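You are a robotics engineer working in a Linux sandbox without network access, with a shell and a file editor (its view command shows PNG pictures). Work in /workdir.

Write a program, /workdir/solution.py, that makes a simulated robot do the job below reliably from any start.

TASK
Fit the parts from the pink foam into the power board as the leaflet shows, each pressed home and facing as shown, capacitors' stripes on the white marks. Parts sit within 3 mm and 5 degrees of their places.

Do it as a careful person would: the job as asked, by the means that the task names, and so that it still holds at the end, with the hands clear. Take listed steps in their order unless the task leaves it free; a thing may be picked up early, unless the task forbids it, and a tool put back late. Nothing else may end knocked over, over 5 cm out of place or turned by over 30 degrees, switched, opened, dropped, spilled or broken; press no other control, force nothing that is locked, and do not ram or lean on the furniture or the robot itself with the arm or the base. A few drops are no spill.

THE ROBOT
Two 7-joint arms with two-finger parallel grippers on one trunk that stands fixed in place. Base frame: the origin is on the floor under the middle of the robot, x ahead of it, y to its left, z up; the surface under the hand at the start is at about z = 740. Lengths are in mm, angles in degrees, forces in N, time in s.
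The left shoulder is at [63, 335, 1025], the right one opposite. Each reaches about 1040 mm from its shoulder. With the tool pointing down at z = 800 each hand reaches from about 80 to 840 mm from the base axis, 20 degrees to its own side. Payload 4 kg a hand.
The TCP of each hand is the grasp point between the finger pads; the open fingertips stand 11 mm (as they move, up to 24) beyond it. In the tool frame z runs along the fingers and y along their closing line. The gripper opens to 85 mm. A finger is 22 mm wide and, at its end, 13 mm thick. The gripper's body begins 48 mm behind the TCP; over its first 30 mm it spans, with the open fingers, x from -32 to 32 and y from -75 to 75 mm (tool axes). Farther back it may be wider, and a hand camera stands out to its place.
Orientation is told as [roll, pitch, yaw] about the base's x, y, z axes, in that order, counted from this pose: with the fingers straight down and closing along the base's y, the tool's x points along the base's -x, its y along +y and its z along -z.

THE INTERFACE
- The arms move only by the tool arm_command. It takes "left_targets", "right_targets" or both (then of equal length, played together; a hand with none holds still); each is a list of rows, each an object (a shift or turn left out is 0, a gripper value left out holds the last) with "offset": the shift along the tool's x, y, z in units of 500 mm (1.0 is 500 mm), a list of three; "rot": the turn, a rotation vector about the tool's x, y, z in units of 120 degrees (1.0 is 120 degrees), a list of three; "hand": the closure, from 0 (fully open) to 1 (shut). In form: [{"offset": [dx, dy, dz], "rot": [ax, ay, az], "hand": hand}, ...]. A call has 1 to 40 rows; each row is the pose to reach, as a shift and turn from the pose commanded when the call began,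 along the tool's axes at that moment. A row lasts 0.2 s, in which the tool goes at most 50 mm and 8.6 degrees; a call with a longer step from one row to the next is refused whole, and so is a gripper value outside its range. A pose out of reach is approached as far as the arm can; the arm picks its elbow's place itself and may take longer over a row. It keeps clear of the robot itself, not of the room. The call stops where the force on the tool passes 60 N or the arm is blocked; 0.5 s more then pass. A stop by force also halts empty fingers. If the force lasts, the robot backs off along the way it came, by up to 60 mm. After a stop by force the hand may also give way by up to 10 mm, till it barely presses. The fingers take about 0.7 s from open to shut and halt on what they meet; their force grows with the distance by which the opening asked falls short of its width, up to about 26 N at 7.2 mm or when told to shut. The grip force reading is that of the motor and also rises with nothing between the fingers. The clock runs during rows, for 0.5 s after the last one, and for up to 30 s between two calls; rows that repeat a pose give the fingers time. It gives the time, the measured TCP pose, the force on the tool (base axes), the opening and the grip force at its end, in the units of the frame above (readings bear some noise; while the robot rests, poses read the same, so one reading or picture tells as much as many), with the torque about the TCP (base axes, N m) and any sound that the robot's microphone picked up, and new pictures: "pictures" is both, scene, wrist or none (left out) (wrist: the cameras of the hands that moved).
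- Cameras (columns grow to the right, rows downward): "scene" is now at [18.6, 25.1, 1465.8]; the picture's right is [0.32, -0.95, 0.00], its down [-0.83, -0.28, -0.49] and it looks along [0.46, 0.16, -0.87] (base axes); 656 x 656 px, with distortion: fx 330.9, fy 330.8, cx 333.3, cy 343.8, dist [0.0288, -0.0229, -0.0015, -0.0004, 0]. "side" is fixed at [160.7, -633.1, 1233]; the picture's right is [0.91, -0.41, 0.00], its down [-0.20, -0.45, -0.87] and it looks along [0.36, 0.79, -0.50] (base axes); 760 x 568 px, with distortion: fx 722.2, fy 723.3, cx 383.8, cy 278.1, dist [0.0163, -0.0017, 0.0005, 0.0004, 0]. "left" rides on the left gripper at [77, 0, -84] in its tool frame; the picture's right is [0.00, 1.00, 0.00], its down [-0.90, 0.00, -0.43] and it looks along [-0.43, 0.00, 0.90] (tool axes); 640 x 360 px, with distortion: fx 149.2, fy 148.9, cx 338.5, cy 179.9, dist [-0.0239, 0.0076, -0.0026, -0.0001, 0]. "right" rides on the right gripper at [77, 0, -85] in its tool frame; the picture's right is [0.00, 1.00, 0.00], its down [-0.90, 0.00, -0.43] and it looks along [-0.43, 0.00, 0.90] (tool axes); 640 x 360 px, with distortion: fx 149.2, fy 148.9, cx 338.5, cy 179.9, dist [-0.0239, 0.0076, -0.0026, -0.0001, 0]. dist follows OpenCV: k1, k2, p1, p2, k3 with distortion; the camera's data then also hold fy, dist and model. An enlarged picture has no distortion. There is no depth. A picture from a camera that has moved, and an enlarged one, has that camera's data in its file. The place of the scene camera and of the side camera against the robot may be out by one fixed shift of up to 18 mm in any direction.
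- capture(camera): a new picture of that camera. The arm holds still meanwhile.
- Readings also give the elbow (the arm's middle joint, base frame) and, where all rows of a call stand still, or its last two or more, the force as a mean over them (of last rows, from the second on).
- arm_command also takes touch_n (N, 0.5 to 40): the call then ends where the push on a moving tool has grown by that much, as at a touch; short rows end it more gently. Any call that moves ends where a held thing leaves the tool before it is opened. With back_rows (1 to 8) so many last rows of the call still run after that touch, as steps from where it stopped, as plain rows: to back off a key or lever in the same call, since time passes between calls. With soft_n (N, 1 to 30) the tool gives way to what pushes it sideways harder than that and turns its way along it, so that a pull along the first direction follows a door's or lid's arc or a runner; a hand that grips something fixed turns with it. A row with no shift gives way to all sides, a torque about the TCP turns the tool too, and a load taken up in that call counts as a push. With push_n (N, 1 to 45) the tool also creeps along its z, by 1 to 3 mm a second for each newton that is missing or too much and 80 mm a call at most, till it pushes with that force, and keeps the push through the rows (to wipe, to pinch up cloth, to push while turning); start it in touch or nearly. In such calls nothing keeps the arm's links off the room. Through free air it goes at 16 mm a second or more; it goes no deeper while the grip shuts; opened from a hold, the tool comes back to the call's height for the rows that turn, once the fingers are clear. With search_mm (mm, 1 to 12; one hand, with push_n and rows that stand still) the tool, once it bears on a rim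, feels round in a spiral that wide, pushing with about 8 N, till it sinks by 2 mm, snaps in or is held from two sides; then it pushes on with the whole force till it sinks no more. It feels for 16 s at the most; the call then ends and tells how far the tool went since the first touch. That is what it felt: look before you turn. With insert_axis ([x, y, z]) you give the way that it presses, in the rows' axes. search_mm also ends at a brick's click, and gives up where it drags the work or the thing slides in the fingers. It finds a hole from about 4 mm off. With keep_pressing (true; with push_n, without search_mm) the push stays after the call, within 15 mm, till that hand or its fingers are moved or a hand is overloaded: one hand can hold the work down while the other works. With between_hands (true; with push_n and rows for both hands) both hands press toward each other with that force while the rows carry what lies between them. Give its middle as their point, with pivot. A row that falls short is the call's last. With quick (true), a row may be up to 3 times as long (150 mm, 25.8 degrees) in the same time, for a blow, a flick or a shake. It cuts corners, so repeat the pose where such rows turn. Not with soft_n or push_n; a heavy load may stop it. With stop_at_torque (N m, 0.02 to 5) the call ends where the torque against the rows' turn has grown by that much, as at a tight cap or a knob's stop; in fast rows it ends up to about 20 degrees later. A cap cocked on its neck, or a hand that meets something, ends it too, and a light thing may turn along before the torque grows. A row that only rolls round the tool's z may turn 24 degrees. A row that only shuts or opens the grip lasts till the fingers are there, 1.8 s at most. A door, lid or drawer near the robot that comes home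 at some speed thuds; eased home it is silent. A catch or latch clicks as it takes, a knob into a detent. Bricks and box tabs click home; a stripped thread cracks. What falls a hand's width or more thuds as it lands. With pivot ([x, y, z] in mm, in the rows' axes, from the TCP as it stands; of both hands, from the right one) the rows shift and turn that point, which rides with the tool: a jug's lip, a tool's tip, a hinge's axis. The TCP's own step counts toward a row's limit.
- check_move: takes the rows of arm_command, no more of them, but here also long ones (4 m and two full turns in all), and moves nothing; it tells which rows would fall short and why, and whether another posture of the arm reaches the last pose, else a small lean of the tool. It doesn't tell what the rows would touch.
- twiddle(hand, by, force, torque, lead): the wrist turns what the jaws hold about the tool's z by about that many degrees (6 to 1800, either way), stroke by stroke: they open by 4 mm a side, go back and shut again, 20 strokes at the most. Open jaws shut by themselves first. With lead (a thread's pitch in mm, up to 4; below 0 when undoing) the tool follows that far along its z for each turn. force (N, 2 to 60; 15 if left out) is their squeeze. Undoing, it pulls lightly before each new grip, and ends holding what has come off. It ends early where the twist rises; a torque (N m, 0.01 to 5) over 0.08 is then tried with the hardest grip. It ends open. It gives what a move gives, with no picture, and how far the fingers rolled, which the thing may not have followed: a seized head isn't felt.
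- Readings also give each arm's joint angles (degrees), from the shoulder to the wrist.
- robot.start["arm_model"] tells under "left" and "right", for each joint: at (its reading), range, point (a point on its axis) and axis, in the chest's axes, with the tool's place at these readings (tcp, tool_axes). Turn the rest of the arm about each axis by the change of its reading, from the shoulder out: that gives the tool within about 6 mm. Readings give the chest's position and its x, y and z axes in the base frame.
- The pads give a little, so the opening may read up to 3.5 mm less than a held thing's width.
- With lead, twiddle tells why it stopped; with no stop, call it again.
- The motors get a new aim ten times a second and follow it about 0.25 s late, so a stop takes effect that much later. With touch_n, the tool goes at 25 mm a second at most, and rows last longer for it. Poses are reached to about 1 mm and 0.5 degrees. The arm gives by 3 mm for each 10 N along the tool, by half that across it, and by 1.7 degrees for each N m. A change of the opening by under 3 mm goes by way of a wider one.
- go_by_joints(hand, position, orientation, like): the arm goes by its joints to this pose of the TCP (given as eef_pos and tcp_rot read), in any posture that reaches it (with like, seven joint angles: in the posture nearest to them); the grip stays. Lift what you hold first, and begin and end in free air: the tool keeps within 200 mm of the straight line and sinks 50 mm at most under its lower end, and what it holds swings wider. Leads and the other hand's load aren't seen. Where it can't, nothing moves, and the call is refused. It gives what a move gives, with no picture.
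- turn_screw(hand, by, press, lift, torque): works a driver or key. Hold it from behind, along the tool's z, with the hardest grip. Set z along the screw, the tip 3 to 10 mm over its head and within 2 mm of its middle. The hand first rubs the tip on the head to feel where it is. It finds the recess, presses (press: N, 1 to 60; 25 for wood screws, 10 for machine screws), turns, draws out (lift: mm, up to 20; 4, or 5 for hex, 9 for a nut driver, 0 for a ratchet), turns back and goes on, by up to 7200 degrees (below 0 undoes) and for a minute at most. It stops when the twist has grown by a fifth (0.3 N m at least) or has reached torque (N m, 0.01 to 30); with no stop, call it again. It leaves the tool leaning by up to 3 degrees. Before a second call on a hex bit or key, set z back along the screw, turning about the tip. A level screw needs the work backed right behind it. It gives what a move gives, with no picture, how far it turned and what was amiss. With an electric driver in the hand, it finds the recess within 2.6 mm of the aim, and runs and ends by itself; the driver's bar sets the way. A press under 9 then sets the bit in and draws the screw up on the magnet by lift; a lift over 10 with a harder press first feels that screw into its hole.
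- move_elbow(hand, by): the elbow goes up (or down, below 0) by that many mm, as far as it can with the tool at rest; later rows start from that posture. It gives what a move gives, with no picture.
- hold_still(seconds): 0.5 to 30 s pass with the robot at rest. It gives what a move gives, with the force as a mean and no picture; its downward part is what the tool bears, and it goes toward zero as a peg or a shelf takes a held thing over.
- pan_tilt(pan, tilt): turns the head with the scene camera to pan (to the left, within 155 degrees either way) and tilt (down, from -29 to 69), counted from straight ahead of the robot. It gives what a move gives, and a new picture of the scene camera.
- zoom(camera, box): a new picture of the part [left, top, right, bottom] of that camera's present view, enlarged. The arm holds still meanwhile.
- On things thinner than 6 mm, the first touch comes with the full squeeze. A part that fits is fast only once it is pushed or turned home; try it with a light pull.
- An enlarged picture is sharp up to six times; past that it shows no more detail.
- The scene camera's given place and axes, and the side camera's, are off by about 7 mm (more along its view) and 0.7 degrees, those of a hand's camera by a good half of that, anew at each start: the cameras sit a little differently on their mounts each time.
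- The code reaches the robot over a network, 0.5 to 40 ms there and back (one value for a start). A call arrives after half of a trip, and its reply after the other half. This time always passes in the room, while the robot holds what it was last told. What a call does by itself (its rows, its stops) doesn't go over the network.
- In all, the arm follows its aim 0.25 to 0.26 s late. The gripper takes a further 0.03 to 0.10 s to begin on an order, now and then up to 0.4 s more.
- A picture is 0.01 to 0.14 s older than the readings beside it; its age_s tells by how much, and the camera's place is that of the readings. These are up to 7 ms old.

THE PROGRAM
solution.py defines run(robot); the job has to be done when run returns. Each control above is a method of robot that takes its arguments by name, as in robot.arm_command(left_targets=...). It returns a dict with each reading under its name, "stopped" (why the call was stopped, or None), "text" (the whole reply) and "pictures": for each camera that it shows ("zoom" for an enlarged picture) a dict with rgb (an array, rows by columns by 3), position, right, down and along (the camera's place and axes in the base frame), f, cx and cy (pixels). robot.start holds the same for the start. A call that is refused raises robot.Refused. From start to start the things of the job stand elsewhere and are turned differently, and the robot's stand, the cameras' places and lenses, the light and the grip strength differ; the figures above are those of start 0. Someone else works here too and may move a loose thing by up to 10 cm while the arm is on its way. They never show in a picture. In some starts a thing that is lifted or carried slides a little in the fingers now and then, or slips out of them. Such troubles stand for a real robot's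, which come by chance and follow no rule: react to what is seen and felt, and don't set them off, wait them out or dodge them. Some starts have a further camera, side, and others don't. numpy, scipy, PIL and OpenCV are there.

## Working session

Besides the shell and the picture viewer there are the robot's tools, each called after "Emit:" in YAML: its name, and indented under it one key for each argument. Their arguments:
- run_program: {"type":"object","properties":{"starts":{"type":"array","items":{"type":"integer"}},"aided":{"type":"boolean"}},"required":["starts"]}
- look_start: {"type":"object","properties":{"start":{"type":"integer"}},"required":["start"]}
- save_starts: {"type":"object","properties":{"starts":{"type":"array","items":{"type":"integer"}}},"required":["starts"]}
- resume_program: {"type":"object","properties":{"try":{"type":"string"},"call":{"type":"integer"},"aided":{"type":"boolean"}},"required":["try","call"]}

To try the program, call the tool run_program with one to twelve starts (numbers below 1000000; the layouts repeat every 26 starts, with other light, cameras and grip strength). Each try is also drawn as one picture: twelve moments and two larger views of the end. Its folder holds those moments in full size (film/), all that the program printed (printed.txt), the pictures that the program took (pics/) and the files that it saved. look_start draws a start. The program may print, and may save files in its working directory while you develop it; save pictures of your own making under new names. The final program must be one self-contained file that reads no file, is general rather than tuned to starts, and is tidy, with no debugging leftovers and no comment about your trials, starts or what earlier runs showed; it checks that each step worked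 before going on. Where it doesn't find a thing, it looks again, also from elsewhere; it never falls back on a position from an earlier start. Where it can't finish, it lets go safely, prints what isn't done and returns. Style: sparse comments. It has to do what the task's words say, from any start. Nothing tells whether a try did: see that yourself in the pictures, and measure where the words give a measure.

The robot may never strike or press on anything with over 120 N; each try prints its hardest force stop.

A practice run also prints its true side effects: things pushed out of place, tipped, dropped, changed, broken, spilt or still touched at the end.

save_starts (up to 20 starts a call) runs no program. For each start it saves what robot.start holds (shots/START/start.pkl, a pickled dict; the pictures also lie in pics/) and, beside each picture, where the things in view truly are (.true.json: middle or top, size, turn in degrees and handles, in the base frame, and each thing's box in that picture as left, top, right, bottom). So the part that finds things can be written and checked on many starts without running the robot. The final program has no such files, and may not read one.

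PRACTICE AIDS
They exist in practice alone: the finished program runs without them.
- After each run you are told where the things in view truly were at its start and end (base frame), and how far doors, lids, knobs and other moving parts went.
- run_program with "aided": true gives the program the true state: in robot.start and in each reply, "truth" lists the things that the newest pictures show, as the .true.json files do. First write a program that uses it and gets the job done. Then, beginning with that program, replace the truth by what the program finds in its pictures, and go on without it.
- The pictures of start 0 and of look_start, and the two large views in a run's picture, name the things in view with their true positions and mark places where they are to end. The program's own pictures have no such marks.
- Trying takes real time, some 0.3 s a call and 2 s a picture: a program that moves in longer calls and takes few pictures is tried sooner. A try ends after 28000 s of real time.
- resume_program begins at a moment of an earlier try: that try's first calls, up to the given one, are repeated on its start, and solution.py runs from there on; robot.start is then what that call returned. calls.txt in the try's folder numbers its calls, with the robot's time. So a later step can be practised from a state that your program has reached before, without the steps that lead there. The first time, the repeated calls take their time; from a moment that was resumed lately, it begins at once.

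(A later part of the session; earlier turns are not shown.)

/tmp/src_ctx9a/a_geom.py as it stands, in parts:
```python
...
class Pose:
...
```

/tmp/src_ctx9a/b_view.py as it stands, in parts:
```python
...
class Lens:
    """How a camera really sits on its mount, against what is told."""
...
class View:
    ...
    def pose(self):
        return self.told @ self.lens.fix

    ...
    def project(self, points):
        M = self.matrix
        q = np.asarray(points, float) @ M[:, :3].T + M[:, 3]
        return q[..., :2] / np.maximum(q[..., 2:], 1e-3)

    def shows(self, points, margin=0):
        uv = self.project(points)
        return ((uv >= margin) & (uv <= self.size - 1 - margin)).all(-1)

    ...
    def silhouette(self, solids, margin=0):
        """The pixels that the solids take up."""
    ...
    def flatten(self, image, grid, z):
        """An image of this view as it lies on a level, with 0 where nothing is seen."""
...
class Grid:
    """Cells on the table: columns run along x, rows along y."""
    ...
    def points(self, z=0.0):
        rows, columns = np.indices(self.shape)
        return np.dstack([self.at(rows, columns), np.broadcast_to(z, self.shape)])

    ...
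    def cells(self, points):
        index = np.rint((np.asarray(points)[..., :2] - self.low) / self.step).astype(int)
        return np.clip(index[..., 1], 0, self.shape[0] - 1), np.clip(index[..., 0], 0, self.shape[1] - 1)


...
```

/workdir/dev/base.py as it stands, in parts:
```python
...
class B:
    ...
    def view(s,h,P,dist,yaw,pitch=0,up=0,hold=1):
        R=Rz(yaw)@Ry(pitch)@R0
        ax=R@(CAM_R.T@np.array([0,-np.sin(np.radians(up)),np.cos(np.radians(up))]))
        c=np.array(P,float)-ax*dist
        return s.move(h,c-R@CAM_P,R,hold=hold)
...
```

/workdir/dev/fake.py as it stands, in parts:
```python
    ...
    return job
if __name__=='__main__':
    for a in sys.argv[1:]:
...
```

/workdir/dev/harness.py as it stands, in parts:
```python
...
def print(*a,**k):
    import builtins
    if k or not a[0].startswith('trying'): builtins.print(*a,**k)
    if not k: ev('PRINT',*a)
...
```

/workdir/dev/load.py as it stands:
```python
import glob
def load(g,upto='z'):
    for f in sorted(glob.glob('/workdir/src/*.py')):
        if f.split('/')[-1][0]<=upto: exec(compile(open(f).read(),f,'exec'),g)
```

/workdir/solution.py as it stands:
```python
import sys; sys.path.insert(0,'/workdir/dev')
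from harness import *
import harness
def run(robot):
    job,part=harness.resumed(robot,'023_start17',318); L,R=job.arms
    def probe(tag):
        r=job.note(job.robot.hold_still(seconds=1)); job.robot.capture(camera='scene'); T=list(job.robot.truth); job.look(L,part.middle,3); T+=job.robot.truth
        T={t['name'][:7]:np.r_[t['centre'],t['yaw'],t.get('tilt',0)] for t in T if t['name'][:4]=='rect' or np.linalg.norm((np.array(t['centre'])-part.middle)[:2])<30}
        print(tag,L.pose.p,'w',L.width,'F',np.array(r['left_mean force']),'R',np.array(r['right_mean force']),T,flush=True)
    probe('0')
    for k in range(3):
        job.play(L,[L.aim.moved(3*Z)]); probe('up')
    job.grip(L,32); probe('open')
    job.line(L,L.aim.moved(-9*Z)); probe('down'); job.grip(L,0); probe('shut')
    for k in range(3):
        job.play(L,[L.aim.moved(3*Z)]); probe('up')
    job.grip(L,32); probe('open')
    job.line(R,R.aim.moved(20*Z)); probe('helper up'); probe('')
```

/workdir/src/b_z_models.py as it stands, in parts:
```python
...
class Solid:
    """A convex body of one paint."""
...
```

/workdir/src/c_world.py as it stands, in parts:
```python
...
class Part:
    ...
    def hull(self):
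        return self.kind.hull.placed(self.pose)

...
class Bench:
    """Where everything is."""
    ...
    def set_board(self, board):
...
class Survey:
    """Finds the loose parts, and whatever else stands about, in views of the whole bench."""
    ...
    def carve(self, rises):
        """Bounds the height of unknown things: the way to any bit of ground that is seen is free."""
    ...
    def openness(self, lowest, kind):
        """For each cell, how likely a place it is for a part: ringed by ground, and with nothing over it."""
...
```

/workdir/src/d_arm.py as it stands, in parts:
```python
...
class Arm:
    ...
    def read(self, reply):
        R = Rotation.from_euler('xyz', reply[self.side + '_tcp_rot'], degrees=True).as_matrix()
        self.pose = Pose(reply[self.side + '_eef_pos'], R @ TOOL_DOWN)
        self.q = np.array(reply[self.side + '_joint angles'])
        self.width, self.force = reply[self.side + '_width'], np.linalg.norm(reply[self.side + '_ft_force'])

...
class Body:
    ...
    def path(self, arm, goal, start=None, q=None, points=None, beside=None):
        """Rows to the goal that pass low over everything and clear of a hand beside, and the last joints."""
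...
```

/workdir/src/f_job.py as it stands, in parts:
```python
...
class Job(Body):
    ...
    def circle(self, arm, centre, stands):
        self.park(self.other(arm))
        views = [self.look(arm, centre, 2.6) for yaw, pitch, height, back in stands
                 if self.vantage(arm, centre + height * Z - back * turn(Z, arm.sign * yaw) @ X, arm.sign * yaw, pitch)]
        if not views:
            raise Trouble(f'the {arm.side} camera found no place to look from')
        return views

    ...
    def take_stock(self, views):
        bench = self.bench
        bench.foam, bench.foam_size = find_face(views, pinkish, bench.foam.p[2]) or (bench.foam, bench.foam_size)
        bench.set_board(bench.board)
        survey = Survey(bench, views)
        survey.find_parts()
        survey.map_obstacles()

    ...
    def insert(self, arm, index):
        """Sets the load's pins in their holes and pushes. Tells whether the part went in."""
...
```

```bash
cd /workdir; cat dev/harness.py; cat dev/py dev/ed.py dev/base.py dev/story.py; ls data
```

```text
"""Development harness: runs the job with logging and fit overlays."""
import sys, os, time, pickle, traceback; sys.path.insert(0,'/workdir/dev')
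import load, spy
load.load(globals())
np.set_printoptions(precision=1,suppress=True,linewidth=200)
KEY={k:n for n,k in KINDS.items()}
_run=run; S=None; COUNT=[0]; CTX=[]; JOB=[]
def ev(*a):
    S.log('>>',*a)
    with open('events.txt','a') as f: print('#%d'%S.n,*a,file=f)
def ov(sight,kind,pose,label,size=200):
    view=sight.view; reach=kind.radius*1.25+4
    w=Window(view.pose.p,pose(kind.middle),reach,reach/(size//2)*0.9999)
    im=cv2.warpPerspective(view.rgb,view.matrix[:,:3]@w.to_ray,(w.size,)*2,flags=cv2.INTER_CUBIC|cv2.WARP_INVERSE_MAP)
    near,owner,normal=w.draw([s.placed(pose) for s in kind.solids])
    e=np.zeros(near.shape,bool)
    for a,b in((np.s_[1:],np.s_[:-1]),(np.s_[:,1:],np.s_[:,:-1])):
        e[a]|=(owner[a]!=owner[b])|((owner[a]>=0)&((normal[a]*normal[b]).sum(-1)<0.8))
    im[e]=(im[e]*0.5+np.array([255,0,255])*0.5).astype(np.uint8)
    cv2.putText(im,label,(2,12),0,0.4,(0,0,0),3); cv2.putText(im,label,(2,12),0,0.4,(255,255,255),1)
    return im[:size,:size]
def dump(name,kind,sights,pose0,pose,kw):
    """What is needed to repeat a fit offline."""
    vs=[dict(file=s.view.file,fix=(s.view.lens.fix.p,s.view.lens.fix.R),gain=s.view.lens.gain,told=(s.view.told.p,s.view.told.R),f=s.view.f,centre=s.view.centre,
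             covers=[(c.corners.astype(np.float32),c.paint,c.planes.astype(np.float32)) for c in s.covers]) for s in sights]
    with open('fits.pkl','ab') as f: pickle.dump(dict(name=name,n=S.n,kind=KEY[kind],views=vs,pose0=(pose0.p,pose0.R),pose=(pose.p,pose.R),kw=kw),f)
_settle=settle
def settle(kind,sights,pose,turns_over=True,*a_,**kw):
    kw.update(zip(('trust','spread','axes'),a_))
    t=time.process_time(); r=_settle(kind,sights,pose,turns_over,**kw); name=CTX[-1]
    d=pose.inv()@r[0]
    ev(' fit',name,KEY[kind],'score %.2f margin %.2f'%r[1:],'mid',r[0](kind.middle),'z',(r[0].R[:,2]*10),'d',d(kind.middle)-kind.middle,rotvec(d.R),'cpu %.1f'%(time.process_time()-t))
    os.makedirs('fit',exist_ok=True)
    cv2.imwrite('fit/%04d_%s_%s.jpg'%(S.n,name,KEY[kind]),np.hstack([ov(s,kind,r[0],'%d %s %.2f %.2f'%(S.n,name[:4],*r[1:])) for s in sights])[...,::-1])
    dump(name,kind,sights,pose,r[0],dict(kw,turns_over=turns_over))
    return r
_refine=refine
def refine(kind,sights,pose,*a,**kw):
    r=_refine(kind,sights,pose,*a,**kw)
    if CTX and sys._getframe(1).f_code.co_name in('pick','has_slid'):
        name=sys._getframe(1).f_code.co_name; d=pose.inv()@r[0]
        ev(' fit',name,KEY[kind],'score %.2f'%r[1],'d',d(kind.middle)-kind.middle,rotvec(d.R))
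        os.makedirs('fit',exist_ok=True)
        cv2.imwrite('fit/%04d_%s_%s.jpg'%(S.n,name,KEY[kind]),np.hstack([ov(s,kind,r[0],'%d %s %.2f'%(S.n,name[:4],r[1])) for s in sights])[...,::-1])
        dump(name,kind,sights,pose,r[0],kw)
    return r
_view=View.__init__
def view_init(self,picture,*a,**k): _view(self,picture,*a,**k); self.file=S.zooms if S else 0
View.__init__=view_init
def wrapm(name,after=None):
    fn=getattr(Job,name)
    def w(self,*a,**k):
        if name=='fetch' and (COUNT[0]>TROUBLES or time.time()-S.t0>SECONDS): raise Enough()
        CTX.append(name); S.tag=name
        try: r=fn(self,*a,**k)
        except Trouble as e:
            if not getattr(e,'told',0): ev('TROUBLE in',name,type(e).__name__,e); e.told=1; COUNT[0]+=1
            raise
        finally: CTX.pop()
        if after: after(self,r,*a,**k)
        return r
    setattr(Job,name,w)
def stock(j,r,views):
    JOB[:]=[j]; b=j.bench
    if not b.fitted and not os.path.exists('survey.pkl'):
        pickle.dump(dict(foam=(b.foam.p,b.foam.R),size=b.foam_size,board=(b.board.p,b.board.R),table=b.table,truth=S.start.get('truth'),parts=[(KEY[p.kind],p.pose.p,p.pose.R,p.score) for p in b.loose],
          views=[dict(png=cv2.imencode('.png',v.rgb)[1],fix=(v.lens.fix.p,v.lens.fix.R),gain=v.lens.gain,told=(v.told.p,v.told.R),f=v.f,centre=v.centre,covers=[(c.corners,c.paint,c.planes) for c in v.covers]) for v in views]),open('survey.pkl','wb'))
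    pickle.dump({a.side:(a.lens.fix.p,a.lens.fix.R,a.lens.gain) for a in j.arms},open('lens.pkl','wb'))
    b=j.bench; ev('stock',len(b.loose),'foam',b.foam.p,b.foam_size,'board',b.board.p,'%.1f'%heading(b.board.R[:,0]),'table %.1f'%b.table,' '.join('%s%.2f%s'%(KEY[p.kind],p.score,p.middle.round().astype(int)) for p in b.loose),'cpu %.0f'%time.process_time())
    g=Grid(b.foam.p+[0,60,0],(300,480),1.0); acc=np.zeros(g.shape+(3,),np.float32); wt=np.zeros(g.shape,np.float32)
    for v in views:
        f=v.flatten(v.rgb,g,748); m=v.flatten((~v.silhouette(v.covers,5)).astype(np.float32),g,748)>.99
        ww=(m*np.exp(-(np.linalg.norm(g.points(740)-v.pose.p,axis=-1)-300)/8)).astype(np.float32); acc+=f*ww[...,None]; wt+=ww
    im=(acc/np.maximum(wt,1e-35)[...,None]).astype(np.uint8)
    for p in b.loose: cv2.polylines(im,[cv2.convexHull(((p.hull.corners[:,:2]-g.low)/g.step).astype(np.int32))],True,(255,0,255),1)
    im=np.rot90(im,1)[:,::-1].copy()
    for p in b.loose:
        c=(p.middle[:2]-g.low)/g.step; cv2.putText(im,KEY[p.kind],(int(g.shape[0]-c[1])+12,int(g.shape[1]-c[0])-8),0,.45,(255,255,255),1)
    cv2.imwrite('stock_%04d.jpg'%S.n,im[...,::-1])
    cv2.imwrite('relief_%04d.png'%S.n,np.rot90(np.clip((b.relief()-b.table)*1.5,0,255).astype(np.uint8),1)[:,::-1])
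def planned(j,g,part,*a_):
    b=j.bench
    with open('plans.pkl','ab') as f: pickle.dump(dict(n=S.n,foam=(b.foam.p,b.foam.R),size=b.foam_size,board=(b.board.p,b.board.R),table=b.table,tall=cv2.imencode('.png',np.clip(b.tall,0,255).astype(np.uint8))[1],
        parts=[(KEY[p.kind],p.pose.p,p.pose.R) for p in b.loose],which=b.loose.index(part),fitted=list(b.fitted),arms=[(a.q,a.aim.p,a.aim.R) for a in j.arms],a=a_),f)
    ev('plan',KEY[part.kind],'NONE' if g is None else f'{g.role} {g.arm.side} cost {g.cost:.1f} tilt {angle(g.pose.R[:,2],-Z):.0f} w {g.width:.1f}/{g.opening:.0f} at {g.pose.p}')
class Enough(Exception): pass
def fitted(j,r,index):
    ev('== fit',index,KEY[SLOTS[index][0]],'DONE' if index in j.bench.fitted else 'not yet','clock',S.clock,'cpu %.0f'%time.process_time(),'q3',j.left.q[2],j.right.q[2])
    if len(j.bench.fitted)>=LIMIT: raise Enough()
def held(j,r,*a):
    for arm in j.arms:
        if arm.load: ev(' held',arm.side,'w',arm.width,'at',arm.hold.p,'z',arm.hold.R[:,2]*10)
wrapm('take_stock',stock); wrapm('plan',planned); wrapm('fit',fitted); wrapm('pick',held); wrapm('hand_over',held)
_bs=best_shift
def best_shift(m,f,*a):
    r=_bs(m,f,*a)
    if sys._getframe(1).f_code.co_name=='check_holes': ev(' dots',len(m),len(f),r[1])
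    return r
_ch=Job.check_holes
def ch(self,index,view):
    p=self.bench.board.p.copy(); r=_ch(self,index,view); ev(' holes',r,self.bench.board.p-p); return r
Job.check_holes=ch
_creep=Job.creep
def cr(self,arm,goal,*a):
    r=_creep(self,arm,goal,*a); ev(' creep',CTX[-1],'short %.1f'%r,'err',arm.pose.p-goal.p); return r
Job.creep=cr
wrapm('insert',lambda j,r,arm,index: ev(' insert',r,arm.side,'part at',j.bench.slot(index).inv()((arm.pose@arm.hold).p),S.last))
for n in('prepare','inspect','put_down','measure','present','press','let_go','search_again','make_room','fetch','meeting','drag','stand_back','loosen'): wrapm(n)
wrapm('hold_foam',lambda j,r,arm,spot: ev(' hold',bool(r[0]),'strength %.1f force %.0f'%(r[1],arm.force),'gap %.0f'%np.linalg.norm((arm.pose(24*Z)-spot)[:2])))
_pull=Job.pull
def pl(self,arm,part):
    r=_pull(self,arm,part); ev(' pull',KEY[part.kind],'%.2f'%r,'z %.1f w %.1f'%(arm.pose.p[2],arm.width),'other %.0f'%self.other(arm).force); return r
Job.pull=pl
FIRST={}; LIMIT=99; SECONDS=1e9; TROUBLES=99
def print(*a,**k):
    import builtins
    if k or not a[0].startswith('trying'): builtins.print(*a,**k)
    if not k: ev('PRINT',*a)
NAMES={('mains connector',14):'AC',('output connector',22):'DC',('film capacitor',24):'C4',('mains capacitor',22):'CX',('rectifier',26):'BD',('relay',20):'RY',('electrolytic capacitor',16):'C2',('electrolytic capacitor',13):'C3',('line choke',26):'LF',('standby transformer',23):'T2'}
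def verdict(j):
    b=j.bench; S.tag='verdict'
    if not b.fitted: return
    if S.start.get('truth'):
        S.capture(camera='scene'); T=S.truth; B=[t for t in T if 'board' in t['name']][0]; board=Pose([*B['centre'][:2],770],turn(Z,B['yaw'])); bad=[]; n=0
        if board.R[:,0]@b.board.R[:,0]<0: board=board@Pose(R=turn(Z,180))
        for t in T:
            k=NAMES.get((t['name'],int(t['size'][0])))
            if not k: continue
            d=min((board.inv()(t['centre'])-p-(0,0,(KINDS[k].height-PIN)/2) for kk,p in SLOTS if kk is KINDS[k]),key=np.linalg.norm); a=wrap(t['yaw']-heading(board.R[:,0])); a=a if KINDS[k].faces else wrap(2*a)/2
            if np.linalg.norm(d[:2])>2.2 or abs(d[2])>1.3 or abs(a)>3: bad.append(f'{k}{d}{a:.0f}')
            else: n+=1
        ev('VERDICT',n,'good of',n+len(bad),'fitted',len(b.fitted),*bad[:4])
    j.vantage(j.left,b.board.p+260*Z-40*X); v=j.look(j.left,b.board.p,3.2)
    H=v.matrix@np.c_[np.r_[b.board.R[:,0]/2.5,0],np.r_[-b.board.R[:,1]/2.5,0],np.r_[b.board((-140,105,15)),1]]
    cv2.imwrite('end.jpg',cv2.warpPerspective(v.rgb,H,(700,525),flags=cv2.INTER_CUBIC|cv2.WARP_INVERSE_MAP)[...,::-1])
def run(robot):
    global S
    S=spy.Spy(robot)
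    start=int(os.getcwd().split('start')[-1])
    if start in FIRST: ORDER[:]=[ORDER[k] for k in FIRST[start]]
    try: _run(S)
    except Enough: pass
    except Exception:
        ev('CRASH',traceback.format_exc()); print('CRASH')
    try: verdict(JOB[0])
    except Exception: ev('no verdict',traceback.format_exc()[-200:])
    ev('end clock',S.clock,'real %.0f'%(time.time()-S.t0),'cpu %.0f'%time.process_time())
def resumed(robot,run_dir,call):
    """A job in the state of the last logged plan before a call of an earlier try."""
    global S
    d='/workdir/runs/'+run_dir; old=pickle.load(open(d+'/start.pkl','rb')); now=dict(robot.start)
    S=spy.Spy(robot); S.start=old; job=Job(S); S.start=now; job.note(now); b=job.bench; P=None
    with open(d+'/plans.pkl','rb') as f:
        while True:
            try: p=pickle.load(f)
            except EOFError: break
            if p['n']<=call: P=p
    b.table=P['table']; b.foam,b.foam_size=Pose(*P['foam']),P['size']; b.set_board(Pose(*P['board'])); b.tall=cv2.imdecode(P['tall'],0).astype(np.float32)
    b.loose=[Part(KINDS[k],Pose(p,R),0.4) for k,p,R in P['parts']]; b.fitted={i:Part(SLOTS[i][0],b.slot(i)) for i in P['fitted']}
    L=pickle.load(open(d+'/lens.pkl','rb'))
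    for a in job.arms: a.aim,a.opening=a.pose,a.width; p,R,a.lens.gain=L[a.side]; a.lens.fix=Pose(p,R)
    CTX.append('test')
    return job,b.loose[P['which']]
#!/bin/bash
cd /workdir/dev; OMP_NUM_THREADS=1 PYTHONPATH=/workdir/dev:$PYTHONPATH python3 "$@"
def sub(p,*pairs):
    p='/workdir/'+p; s=open(p).read()
    for a,b in pairs:
        assert s.count(a)==1,(p,a,s.count(a))
        s=s.replace(a,b)
    open(p,'w').write(s)
def cut(p,a,b,new):
    """Replaces from the start of a up to the start of b."""
    p='/workdir/'+p; s=open(p).read(); assert s.count(a)==1,(a,s.count(a)); i=s.index(a); j=s.index(b,i+1) if b else len(s)
    open(p,'w').write(s[:i]+new+s[j:])
import time, os, pickle, json
import numpy as np
from scipy.spatial.transform import Rotation as Rot
R0=np.diag([-1.,1,-1])
def rpy(r): return Rot.from_euler('xyz',r,degrees=True).as_matrix()@R0
def Rz(a): return Rot.from_euler('z',a,degrees=True).as_matrix()
def Ry(a): return Rot.from_euler('y',a,degrees=True).as_matrix()
def Rx(a): return Rot.from_euler('x',a,degrees=True).as_matrix()
LOG=open('log.txt','a') if os.path.basename(os.path.dirname(os.getcwd()))=='runs' else None
def log(*a):
    print(*a,file=LOG,flush=True)
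CAM_P=np.array([77,0,-84.5]); CAM_R=np.array([[0,1,0],[-.902,0,-.4317],[-.4317,0,.902]])
class B:
    def __init__(s,robot):
        s.r=robot; s.last=robot.start; s.n=0; s.recs=[]
        s.cmd={h:s.pose(h) for h in('left','right')}
        s.cams={c:p for c,p in robot.start.get('pictures',{}).items()}
    def call(s,name,**kw):
        r=getattr(s.r,name)(**kw); s.n+=1
        if 'left_eef_pos' in r: s.last=r
        rec={k:v for k,v in r.items() if k not in('pictures',)}
        rec['pics']={c:{k:v for k,v in p.items() if k!='rgb'} for c,p in r['pictures'].items()}
        rec['n']=s.n; rec['name']=name; rec['kw']=kw; rec['pose']={h:s.pose(h) for h in('left','right')}; rec['tag']=getattr(s,'tag',None)
        with open('recs.pkl','ab') as f: pickle.dump(rec,f)
        return r
    def pose(s,h): return np.array(s.last[h+'_eef_pos']),rpy(s.last[h+'_tcp_rot'])
    def move(s,h,p,R=None,hand=None,hold=0,step=45,**kw):
        p0,Ra=s.cmd[h]; R=Ra if R is None else R; p=np.array(p,float)
        d=Ra.T@(p-p0); w=Rot.from_matrix(Ra.T@R).as_rotvec(degrees=True)
        n=max(1,int(np.ceil(max(np.linalg.norm(d)/step,np.linalg.norm(w)/8))))
        rows=[{'offset':list(d*min(k,n)/n/500),'rot':list(w*min(k,n)/n/120)} for k in range(1,n+1+hold)]
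        if hand is not None:
            for r in rows: r['hand']=hand
        r=s.call('arm_command',**{h+'_targets':rows},**kw)
        s.cmd[h]=(p,R)
        if r['stopped'] or np.linalg.norm(s.pose(h)[0]-p)>6 or 'push_n' in kw: s.cmd[h]=s.pose(h)
        er=Rot.from_matrix(s.pose(h)[1]@R.T).as_rotvec(degrees=True)
        log(s.n,'move',h,n,np.round(p,1),'err',np.round(s.pose(h)[0]-p,1),np.round(er,1),'F',r[h+'_ft_force'],'T',r[h+'_wrist_torque'],'w',r[h+'_width'],r[h+'_finger_force'],r['stopped'],r['clock'],s.extra(r))
        return r
    def extra(s,r):
        return [l for l in r['text'].split('\n') if not l.startswith(('left_','right_','chest','head','clock','left joints','right joints'))]
    def cam(s,h):
        p,R=s.pose(h); return p+R@CAM_P, CAM_R@R.T
    def zoom_at(s,h,P,z=5.9):
        if h in('left','right'): c,M=s.cam(h)
        else: k=s.cams[h]; c=k['position']; M=np.array([k['right'],k['down'],k['along']])
        k=s.cams[h]; H,W=k['rgb'].shape[:2]
        q=M@(np.array(P,float)-c); x,y=q[:2]/q[2]; r2=x*x+y*y; d=k['dist']; g=1+d[0]*r2+d[1]*r2*r2
        u=k['cx']+k['f']*x*g; v=k['cy']+k['f']*y*g
        w,hh=W/z/2,H/z/2
        u=np.clip(u,w,W-w); v=np.clip(v,hh,H-hh)
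        return s.call('zoom',camera=h,box=[int(u-w),int(v-hh),int(u+w),int(v+hh)])['pictures']['zoom']
    def view(s,h,P,dist,yaw,pitch=0,up=0,hold=1):
        R=Rz(yaw)@Ry(pitch)@R0
        ax=R@(CAM_R.T@np.array([0,-np.sin(np.radians(up)),np.cos(np.radians(up))]))
        c=np.array(P,float)-ax*dist
        return s.move(h,c-R@CAM_P,R,hold=hold)
def fine(b,h,p,R=None,tol=0.25,n=3):
    for k in range(n):
        e=np.array(p)-b.pose(h)[0]
        if np.linalg.norm(e)<tol: break
        b.move(h,b.cmd[h][0]+e,R,hold=1)
    return b.cmd[h][0]-p
import sys,re,glob
# story.py run [starts]: one line per attempt
run=sys.argv[1]
for d in sorted(glob.glob(f'/workdir/runs/{run}_start*'),key=lambda d:int(d.split('start')[-1])):
    s=d.split('start')[-1]
    if sys.argv[2:] and s not in sys.argv[2:]: continue
    out=[]; cur=''
    for l in open(d+'/events.txt'):
        m=re.match(r'#(\d+) +(.*)',l)
        if not m: out.append(l.rstrip()[:150]); continue
        n,t=m.groups()
        if t.startswith('plan'): w=t.split(); cur+=f' {w[1]}:'+(w[2][0]+w[3][0].upper()+w[5] if len(w)>3 else 'NONE')
        elif t.startswith('insert'): cur+=' in' if 'True' in t[:12] else ' MISS'
        elif t.startswith('stock'): cur+=f' [stock{t.split()[1]}]'
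        elif t.startswith('TROUBLE'): cur+=f'\n    #{n} !'+t[11:].replace('Trouble ','')[:95]+'\n      '
        elif t.startswith('creep drag'): cur+=' drag'
        elif t.startswith('creep hold'): cur+=' hold'
        elif t.startswith(('end','VERDICT','no verdict')): cur+=' | '+t
        elif t.startswith('pull') and float(t.split()[2])>.45 and not cur.endswith('~'): cur+='~'
        elif t.startswith('CRASH'): cur+='\n'+t
    print('==',s,re.sub(r'\n +\n','\n',cur)); 
    if out: print('\n'.join(out[-8:]))
sv0.pkl
sv11.pkl
sv12.pkl
sv13.pkl
sv14.pkl
sv17.pkl
sv18.pkl
sv21.pkl
sv23.pkl
sv25.pkl
sv5.pkl
sv9.pkl
```

```bash
cd /workdir; cat > dev/build.py <<'E'
import glob,sys
text=''.join(open(p).read() for p in sorted(glob.glob('/workdir/src/*.py')))
open(sys.argv[1] if sys.argv[1:] else '/workdir/solution.py','w').write(text)
print(text.count('\n'),'lines; long:',sum(len(l)>125 for l in text.split('\n')))
E
cat dev/load.py dev/spy.py; cat dev/sv; cat dev/exp_survey.py | head -60
```

```text
import glob
def load(g,upto='z'):
    for f in sorted(glob.glob('/workdir/src/*.py')):
        if f.split('/')[-1][0]<=upto: exec(compile(open(f).read(),f,'exec'),g)
"""Development wrapper: logs every call."""
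import pickle, time, numpy as np
SKIP=('left_','right_','chest','head','clock','left joints','right joints','left pose','right pose')
class Spy:
    def __init__(s,robot):
        s.r=robot; s.start=robot.start; s.Refused=robot.Refused; s.n=0; s.zooms=0; s.clock=0; s.last=''; s.tag=None; s.f=open('log.txt','a'); s.t0=time.time(); s.truth=robot.start.get('truth')
        with open('start.pkl','wb') as f: pickle.dump(robot.start,f)
    def log(s,*a): print(*a,file=s.f,flush=True)
    def __getattr__(s,name):
        fn=getattr(s.r,name)
        def call(**kw):
            try: r=fn(**kw)
            except s.Refused as e:
                s.log('REFUSED',name,e); raise
            s.n+=1; s.truth=r.get('truth',s.truth); s.clock=r.get('clock',s.clock); s.zooms+=name=='zoom'
            rec={k:v for k,v in r.items() if k not in('pictures','text')}
            rec['pics']={c:{k:v for k,v in p.items() if k!='rgb'} for c,p in r['pictures'].items()}
            rec.update(n=s.n,name=name,kw={k:v for k,v in kw.items() if not k.endswith('targets')},tag=s.tag)
            with open('recs.pkl','ab') as f: pickle.dump(rec,f)
            ex=[l[:110] for l in r['text'].split('\n') if not l.startswith(SKIP)]
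            o=''
            for h in('left','right'):
                if h+'_targets' in kw or kw.get('hand')==h:
                    o+=f" {h[0].upper()}{len(kw.get(h+'_targets',[]))} {r[h+'_eef_pos']} {r[h+'_tcp_rot']} F{r.get(h+'_mean force',r[h+'_ft_force'])} w{r[h+'_width']} q{np.round(r[h+'_joint angles']).astype(int)}"
            if name=='zoom': ex=[kw['camera'],s.zooms]
            if 'push_n' in kw: s.last=' '.join(ex)[:170]
            s.log(f"#{s.n} {name[:4]} t={r.get('clock','')} rt={time.time()-s.t0:.0f}",o,{k:v for k,v in kw.items() if k.endswith(('_n','_mm'))} or '',*ex)
            return r
        return call
cd /workdir/dev; (OMP_NUM_THREADS=1 python3 t10.py 1 2 9 10 13 15 > /tmp/a.txt 2>&1 &  OMP_NUM_THREADS=1 python3 t10.py 16 19 20 21 22 24 > /tmp/b.txt 2>&1; wait); cat /tmp/a.txt /tmp/b.txt | grep -v "rect" | awk -F, '/foam/{n=split($0,w," "); printf "%s t=%s", w[1], w[n-1]; next} {e=""; for(i=1;i<=NF;i++) if($i ~ / e[0-9]/) e=e" ERR"$i; print substr($1,1,6), $(NF-3),$(NF-2),$(NF-1),$NF, e}'
import sys; sys.path.insert(0,'/workdir/dev')
import load, spy; load.load(globals(),'d')
def told(p): return Pose(p['position'],np.array([p['right'],p['down'],p['along']]).T)
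def run(robot):
    robot=spy.Spy(robot); b=Body(robot); A,B=b.right,b.left
    mount={a:a.pose.inv()@told(robot.start['pictures'][a.side]) for a in b.arms}
    def zoom(arm,P,z,sq=False):
        k=robot.start['pictures'][arm.side]; H,W=k['rgb'].shape[:2]
        q=(arm.pose@mount[arm]).inv()(P); u,v=k['cx']+k['f']*q[0]/q[2],k['cy']+k['f']*q[1]/q[2]; w,h=W/z/2,H/z/2
        if sq: h=w
        u=np.clip(u,w,W-w); v=np.clip(v,h,H-h)
        r=robot.zoom(camera=arm.side,box=[int(u-w),int(v-h),int(u+w),int(v+h)]); robot.log(r['pictures']['zoom']['rgb'].shape,r['pictures']['zoom']['f'])
    def eye(arm,e,yaw,pitch=0):
        to=unit((arm.chain.shoulder-e)*[1,1,0])
        for pull in range(0,300,20):
            t=upright([0,0,0],yaw,pitch); t.p=e+pull*to-t.R@mount[arm].p
            if arm.chain.posture(t) is None: continue
            rows,q=arm.route([t])
            robot.log('pull',pull,rows is None)
            if rows is None: b.jump(arm,t,arm.chain.posture(t))
            else: b.play({arm:rows},rest=1)
            return True
        robot.log('cannot',e,yaw,pitch)
    T=robot.start['truth']
    if isinstance(T,dict): T=T['things']
    F=np.array([t for t in T if 'rect' in t['name']][0]['centre'])*[1,1,0]+[-15,-20,740]
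    O=np.array([t for t in T if 'board' in t['name']][0]['centre'])*[1,1,0]+[0,0,769]
    def survey(arm,dx,dy):
        robot.tag='survey'
        eye(arm,F+[dx,dy,300],0)
        k=robot.start['pictures'][arm.side]
        for v in (-1.12,-0.42):
            for u in (-1.3,-0.04):
                x,y=k['cx']+k['f']*u,max(0,k['cy']+k['f']*v)
                robot.zoom(camera=arm.side,box=[int(x),int(y),int(x)+200,int(y)+112])
    b.line(B,upright([380,400,1000],0))
    for dx,dy in((40,-250),(-140,-250),(-140,-20),(40,-20)): survey(A,dx,dy)
    def calib(arm,C,views):
        robot.tag='cal'+arm.side
        for yaw,pitch,h,back in views:
            if eye(arm,C+h*Z-back*(turn(Z,yaw)@X),yaw,pitch): zoom(arm,C,2.6)
    calib(A,F+13*Z,[(0,0,230,0),(0,-25,190,90),(-60,22,220,-50),(-120,0,230,0),(-180,20,220,-50),(-90,-25,190,90)])
    b.play({A:A.route([upright([380,-400,1000],0)])[0]})
    for dx,dy in((-140,200),(40,200)): survey(B,dx,dy)
    calib(B,O,[(0,0,230,0),(0,-25,200,90),(60,25,230,-70),(120,0,230,0),(180,20,230,-60),(90,-25,200,90)])
```

```bash
cd /workdir; python3 dev/story.py 023 5 14 18 | cut -c1-220; ls runs/023_start5 | head -30
```

```text
== 5  [stock19]
    #69 !inspect Lost the mains connector is not where it was seen
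       [stock19]
    #122 !inspect Lost the mains connector is not where it was seen
       [stock19]
    #164 !inspect Lost the mains connector is out of reach
       [stock19]
    #216 !inspect Lost the mains connector is not where it was seen
       [stock19] DC:gR2.0 in
    #312 !inspect Lost the mains connector is out of reach
       [stock18]
    #354 !inspect Lost the mains connector is out of reach
       [stock18]
    #403 !inspect Lost the mains connector is out of reach
       [stock17]
    #446 !fetch Lost no mains connector was found
       [stock18]
    #498 !inspect Lost the mains connector is not where it was seen
       [stock18]
    #546 !inspect Lost the mains connector is not where it was seen
       [stock18]
    #595 !inspect Lost the mains connector is not where it was seen
       [stock18]
    #648 !inspect Lost the mains connector is not where it was seen
       [stock18]
    #702 !inspect Lost the mains connector is not where it was seen
       [stock18] | VERDICT 1 good of 15 fitted 1 AC[538.  173.1 -28.5]-73 CX[425.7 154.7 -31. ]-59 CX[329.8 170.8 -31. ]-81 C4[619.   18.5 -31.5]12 | end clock 933.8 real 1458 cpu 172
== 14  [stock16] AC:fL0.4 hold~ in
    #190 !inspect Lost the output connector is not where it was seen
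       [stock14]
    #244 !inspect Lost the output connector is not where it was seen
       [stock14]
    #296 !inspect Lost the output connector is not where it was seen
       [stock15]
    #347 !inspect Lost the output connector is not where it was seen
       [stock12]
    #398 !inspect Lost the output connector is not where it was seen
       [stock18] DC:gR1.9 in C4:gR3.6 in CX:gR1.1 in CX:gR1.1 in BD:fL0.0 hold in RY:gR1.0 in C3:gR1.0 in C3:gR1.1 in C2:mL7.4 C2:gR0.6 in C2:gR0.8 in C2:gR2.0 in LF:gR0.5 in LF:gR0.4 in T2:gR1.6
    #1185 !pick the fingers did not close on the standby transformer as planned
       T2:mR3.1 T2:gR1.1 in T1:fR0.8 in HS:mL5.3 HS:gR0.2 in HS:fL0.0 hold in C1:gR0.1 in | VERDICT 15 good of 15 fitted 19 | end clock 2153.6 real 3508 cpu 267
== 18  [stock19] AC:gR1.5 in DC:gL2.0 in C4:gR1.4 in CX:gR3.8 in CX:mL3.8
    #293 !pick the mains capacitor has moved
    #306 !inspect Lost the mains capacitor is not where it was seen
       [stock15] CX:mL3.3 CX:gR1.5 in BD:fL0.0 hold in RY:gR1.0 in C3:mR3.4 C3:gR1.1 in C3:gR1.0 in C2:gL1.0 in C2:gR0.5 in C2:gR0.4 in LF:gR0.5 in LF:gR1.5 in T2:gR1.1 in T1:fL0.0 in HS:gR2.2
    #1035 !pick the fingers did not close on the heat sink as planned
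       HS:gR0.2
    #1077 !insert Lost the holes for the heat sink are not where they were seen
       [stock3] HS:gR0.4 MISS in HS:gR2.1
    #1219 !pick the fingers did not close on the heat sink as planned
    #1231 !inspect Lost the heat sink is not where it was seen
       [stock2]
    #1282 !inspect Lost the heat sink is not where it was seen
       [stock2]
    #1334 !inspect Lost the heat sink is not where it was seen
       [stock2] HS:mL9.9
    #1403 !pick the fingers did not close on the heat sink as planned
    #1406 !inspect Lost the heat sink is out of reach
       [stock2]
    #1457 !inspect Lost the heat sink is not where it was seen
       [stock2] HS:mL10.7
    #1511 !pick the heat sink has moved
    #1513 !inspect Lost the heat sink is out of reach
       [stock2] | VERDICT 15 good of 15 fitted 17 | end clock 2088.4 real 3147 cpu 212
calls.txt
end.jpg
events.txt
film
film.png
fit
fits.pkl
lens.pkl
log.txt
pics
plans.pkl
printed.txt
recs.pkl
relief_0063.png
relief_0109.png
relief_0164.png
relief_0206.png
relief_0258.png
relief_0354.png
relief_0403.png
relief_0446.png
relief_0487.png
relief_0538.png
relief_0585.png
relief_0637.png
relief_0689.png
relief_0745.png
solution.py
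start.pkl
stock_0063.jpg
```

```bash
cd /workdir; cat > dev/osv.py <<'E'
"""Offline survey on data/svN.pkl; prints what is missed."""
import sys,time,pickle; sys.path.insert(0,'/workdir/dev')
import load; load.load(globals())
np.set_printoptions(precision=0,suppress=True,linewidth=200)
KEY={k:n for n,k in KINDS.items()}
NAMES={('mains connector',14):'AC',('output connector',22):'DC',('film capacitor',24):'C4',('mains capacitor',22):'CX',('rectifier',26):'BD',('relay',20):'RY',('electrolytic capacitor',16):'C2',('electrolytic capacitor',13):'C3',('line choke',26):'LF',('standby transformer',23):'T2'}
def get(n):
    D=pickle.load(open(f'/workdir/data/sv{n}.pkl','rb')); views=[]
    for v in D['views']:
        L=Lens(); L.fix,L.gain=Pose(*v['fix']),v['gain']; R=v['told'][1]
        views.append(View(dict(rgb=cv2.imdecode(v['png'],1),position=v['told'][0],right=R[:,0],down=R[:,1],along=R[:,2],f=v['f'],cx=v['centre'][0],cy=v['centre'][1]),L,[Solid(*c) for c in v['covers']]))
    b=Bench(); b.table=D['table']; b.foam,b.foam_size=Pose(*D['foam']),D['size']; b.set_board(Pose(*D['board']))
    T=[(NAMES[t['name'],int(t['size'][0])],np.array(t['centre'])) for t in D['truth'] or [] if (t['name'],int(t['size'][0])) in NAMES]
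    return b,views,T,D
def mosaic(b,views,T=(),reach=(300,480),step=1.0,centre=None):
    g=Grid(b.foam.p+[0,60,0] if centre is None else centre,reach,step); acc=np.zeros(g.shape+(3,),np.float32); wt=np.zeros(g.shape,np.float32)
    for v in views:
        f=v.flatten(v.rgb,g,748); m=v.flatten((~v.silhouette(v.covers,5)).astype(np.float32),g,748)>.99
        ww=(m*np.exp(-(np.linalg.norm(g.points(740)-v.pose.p,axis=-1)-300)/8)).astype(np.float32); acc+=f*ww[...,None]; wt+=ww
    im=(acc/np.maximum(wt,1e-35)[...,None]).astype(np.uint8)
    for p in b.loose: cv2.polylines(im,[cv2.convexHull(((p.hull.corners[:,:2]-g.low)/g.step).astype(np.int32))],True,(255,0,255),1)
    im=np.rot90(im,1)[:,::-1].copy()
    at=lambda p:(int(g.shape[0]-(p[1]-g.low[1])/g.step),int(g.shape[1]-(p[0]-g.low[0])/g.step))
    for p in b.loose: cv2.putText(im,KEY[p.kind]+'%d'%(100*p.score),tuple(np.add(at(p.middle),(12,-8))),0,.4,(255,255,255),1)
    for k,c in T:
        if not any(KEY[p.kind]==k and np.linalg.norm((p.middle-c)[:2])<9 for p in b.loose): cv2.circle(im,at(c),int(22/step),(0,255,0),1); cv2.putText(im,k,at(c+[24,0,0]),0,.45,(0,255,0),1)
    return im[...,::-1]
if __name__=='__main__':
    for n in sys.argv[1:]:
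        b,views,T,D=get(n); t=time.process_time()
        job=Job.__new__(Job); job.bench=b; job.take_stock(views)
        miss=[f'{k}{c}' for k,c in T if not any(KEY[p.kind]==k and np.linalg.norm((p.middle-c)[:2])<9 for p in b.loose)]
        wrong=[f'{KEY[p.kind]}{p.middle}{p.score:.2f}' for p in b.loose if KEY[p.kind] in NAMES.values() and not any(KEY[p.kind]==k and np.linalg.norm((p.middle-c)[:2])<9 for k,c in T)]
        print(n,len(T),len(b.loose),'t%.0f'%(time.process_time()-t),'MISS',*miss,'| WRONG',*wrong,'|',*['%s%.2f'%(KEY[p.kind],p.score) for p in b.loose if KEY[p.kind] in('HS','T1','C1')],flush=True)
        cv2.imwrite(f'/workdir/pics/sv{n}.jpg',mosaic(b,views,T))
E
cat > dev/sv <<'E'
cd /workdir/dev; set -- ${@:-$(ls ../data | sed 's/[^0-9]//g' | sort -n)}; echo $@ | xargs -n1 | OMP_NUM_THREADS=1 xargs -P2 -n1 python3 osv.py | sort -n
E
mkdir -p pics; time dev/sv
```

```text
0 15 19 t14 MISS | WRONG | C10.38 T10.29 HS0.32 HS0.21
5 15 19 t13 MISS AC[ 611. -235.  745.] | WRONG AC[470. 246. 768.]0.06 | T10.35 C10.33 HS0.32 HS0.22
9 15 19 t17 MISS | WRONG | C10.41 T10.24 HS0.25 HS0.22
11 15 19 t17 MISS CX[ 244. -154.  745.] | WRONG CX[244. 161. 774.]0.13 | T10.29 C10.32 HS0.28 HS0.20
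12 15 19 t16 MISS | WRONG | C10.34 T10.29 HS0.22 HS0.22
13 15 19 t15 MISS | WRONG | C10.41 T10.36 HS0.31 HS0.30
14 15 16 t35 MISS DC[613.  66. 745.] CX[335. -28. 745.] CX[ 619. -103.  745.] C4[ 322. -216.  744.] RY[ 602. -151.  747.] C3[ 330. -251.  746.] C2[ 463. -256.  748.] C2[ 334. -292.  748.] LF[ 417. -249.  753.] LF[617. -37. 749.] | WRONG LF[526.  83. 770.]0.15 C2[502.  78. 767.]0.11 CX[611.  71. 746.]0.11 C3[369. -93. 764.]0.10 DC[427.  92. 758.]0.05 RY[493.  71. 756.]0.04 CX[432. 207. 776.]0.04 C4[535.  69. 765.]0.03 | HS0.20 C10.17
17 15 19 t16 MISS | WRONG | T10.36 C10.36 HS0.26 HS0.09
18 15 19 t15 MISS | WRONG | T10.34 HS0.29 HS0.21 C10.10
21 15 19 t15 MISS | WRONG | T10.34 C10.27 HS0.21 HS0.17
23 15 19 t14 MISS | WRONG | C10.36 T10.31 HS0.26 HS0.22
25 15 19 t15 MISS | WRONG | C10.41 T10.30 HS0.26 HS0.22
real	1m57.018s
user	3m33.256s
sys	0m2.745s
```

View /workdir/pics/sv14.jpg

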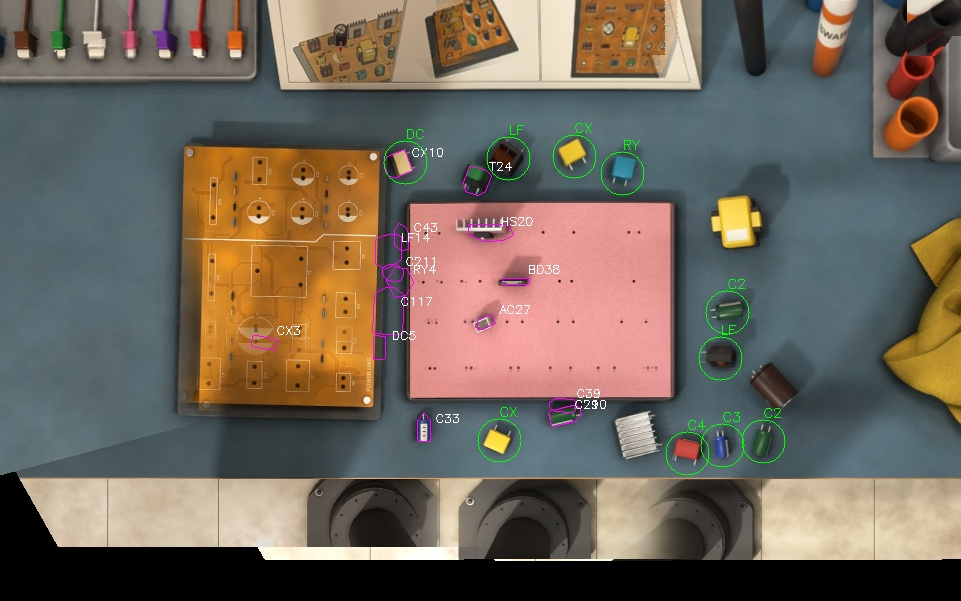

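View /workdir/pics/sv5.jpg

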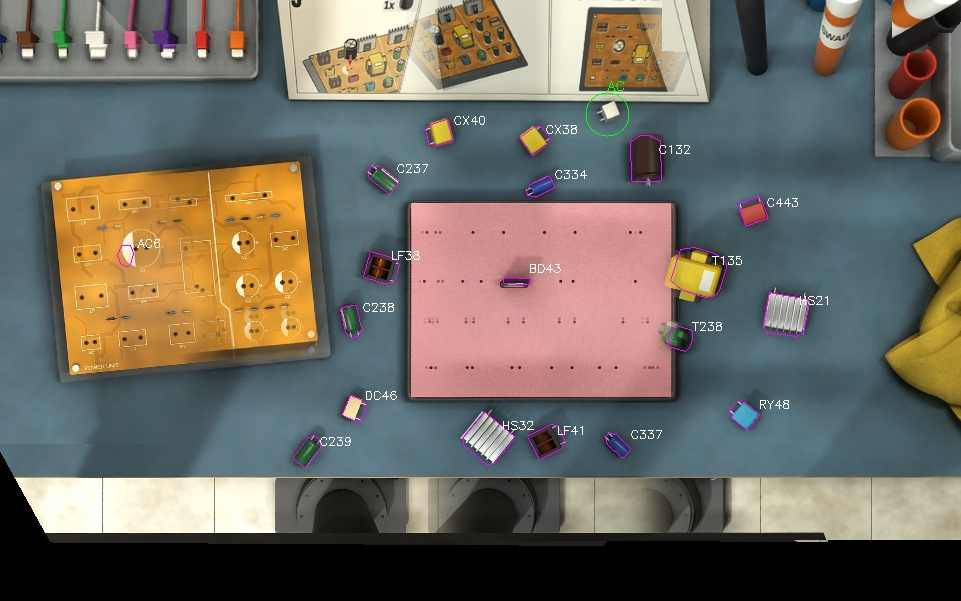

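```bash
cd /workdir; cat > dev/t70.py <<'E'
from osv import *
ims=[]
for n in (14,5):
    b,views,T,D=get(n); s=Survey(b,views)
    bench=b; angles=np.linspace(0,2*np.pi,200)
    ring = bench.foam(np.c_[np.cos(angles), np.sin(angles), -np.ones(200)] * [*bench.foam_size / 2 + 60, FOAM_RISE])
    samples = [view.rgb[tuple(view.project(ring[view.shows(ring)]).astype(int).T[::-1])] for view in views]
    print(n,np.median(np.vstack(samples),0),[np.median(x,0) for x in samples if len(x)],[round(g.mean(),2) for g in s.grounds])
    low=s.carve([3,30,45,60,90]); op=s.openness(low,KINDS['AC'])
    ims.append(np.hstack([np.rot90(x,1)[60:330,180:620][:,::-1] for x in (low*1.7,op*255)]))
    for k,c in T:
        if k in('AC','RY','C4'): print(k,op[b.grid.cells(c)].round(2))
    if n==14: v=np.hstack([cv2.resize(np.where(g[...,None],v.rgb//3+np.uint8([0,120,0]),v.rgb),(440,270)) for v,g in list(zip(views,s.grounds))[0:4:2]])
cv2.imwrite('/workdir/pics/t.png',np.vstack([np.dstack([np.vstack(ims).astype(np.uint8)]*3),v[...,::-1]]))
E
dev/py t70.py
```

```text
14 [ 81. 100.  88.] [array([75., 94., 95.]), array([79., 95., 95.]), array([ 82., 102.,  98.]), array([73., 91., 81.]), array([ 85., 104.,  59.]), array([ 84., 101.,  90.]), array([204., 129.,  37.])] [np.float64(0.2), np.float64(0.13), np.float64(0.22), np.float64(0.39), np.float64(0.41), np.float64(0.24), np.float64(0.22)]
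AC 1.0
C4 0.09
RY 0.06
5 [ 78. 103. 109.] [array([ 74.,  96., 104.]), array([ 72.,  94., 104.]), array([ 78., 103., 112.]), array([ 71.,  93., 100.]), array([ 95., 121., 128.]), array([ 79., 102., 108.]), array([ 96., 122., 133.])] [np.float64(0.62), np.float64(0.58), np.float64(0.61), np.float64(0.68), np.float64(0.74), np.float64(0.62), np.float64(0.63)]
AC 0.25
C4 0.76
RY 0.86
```

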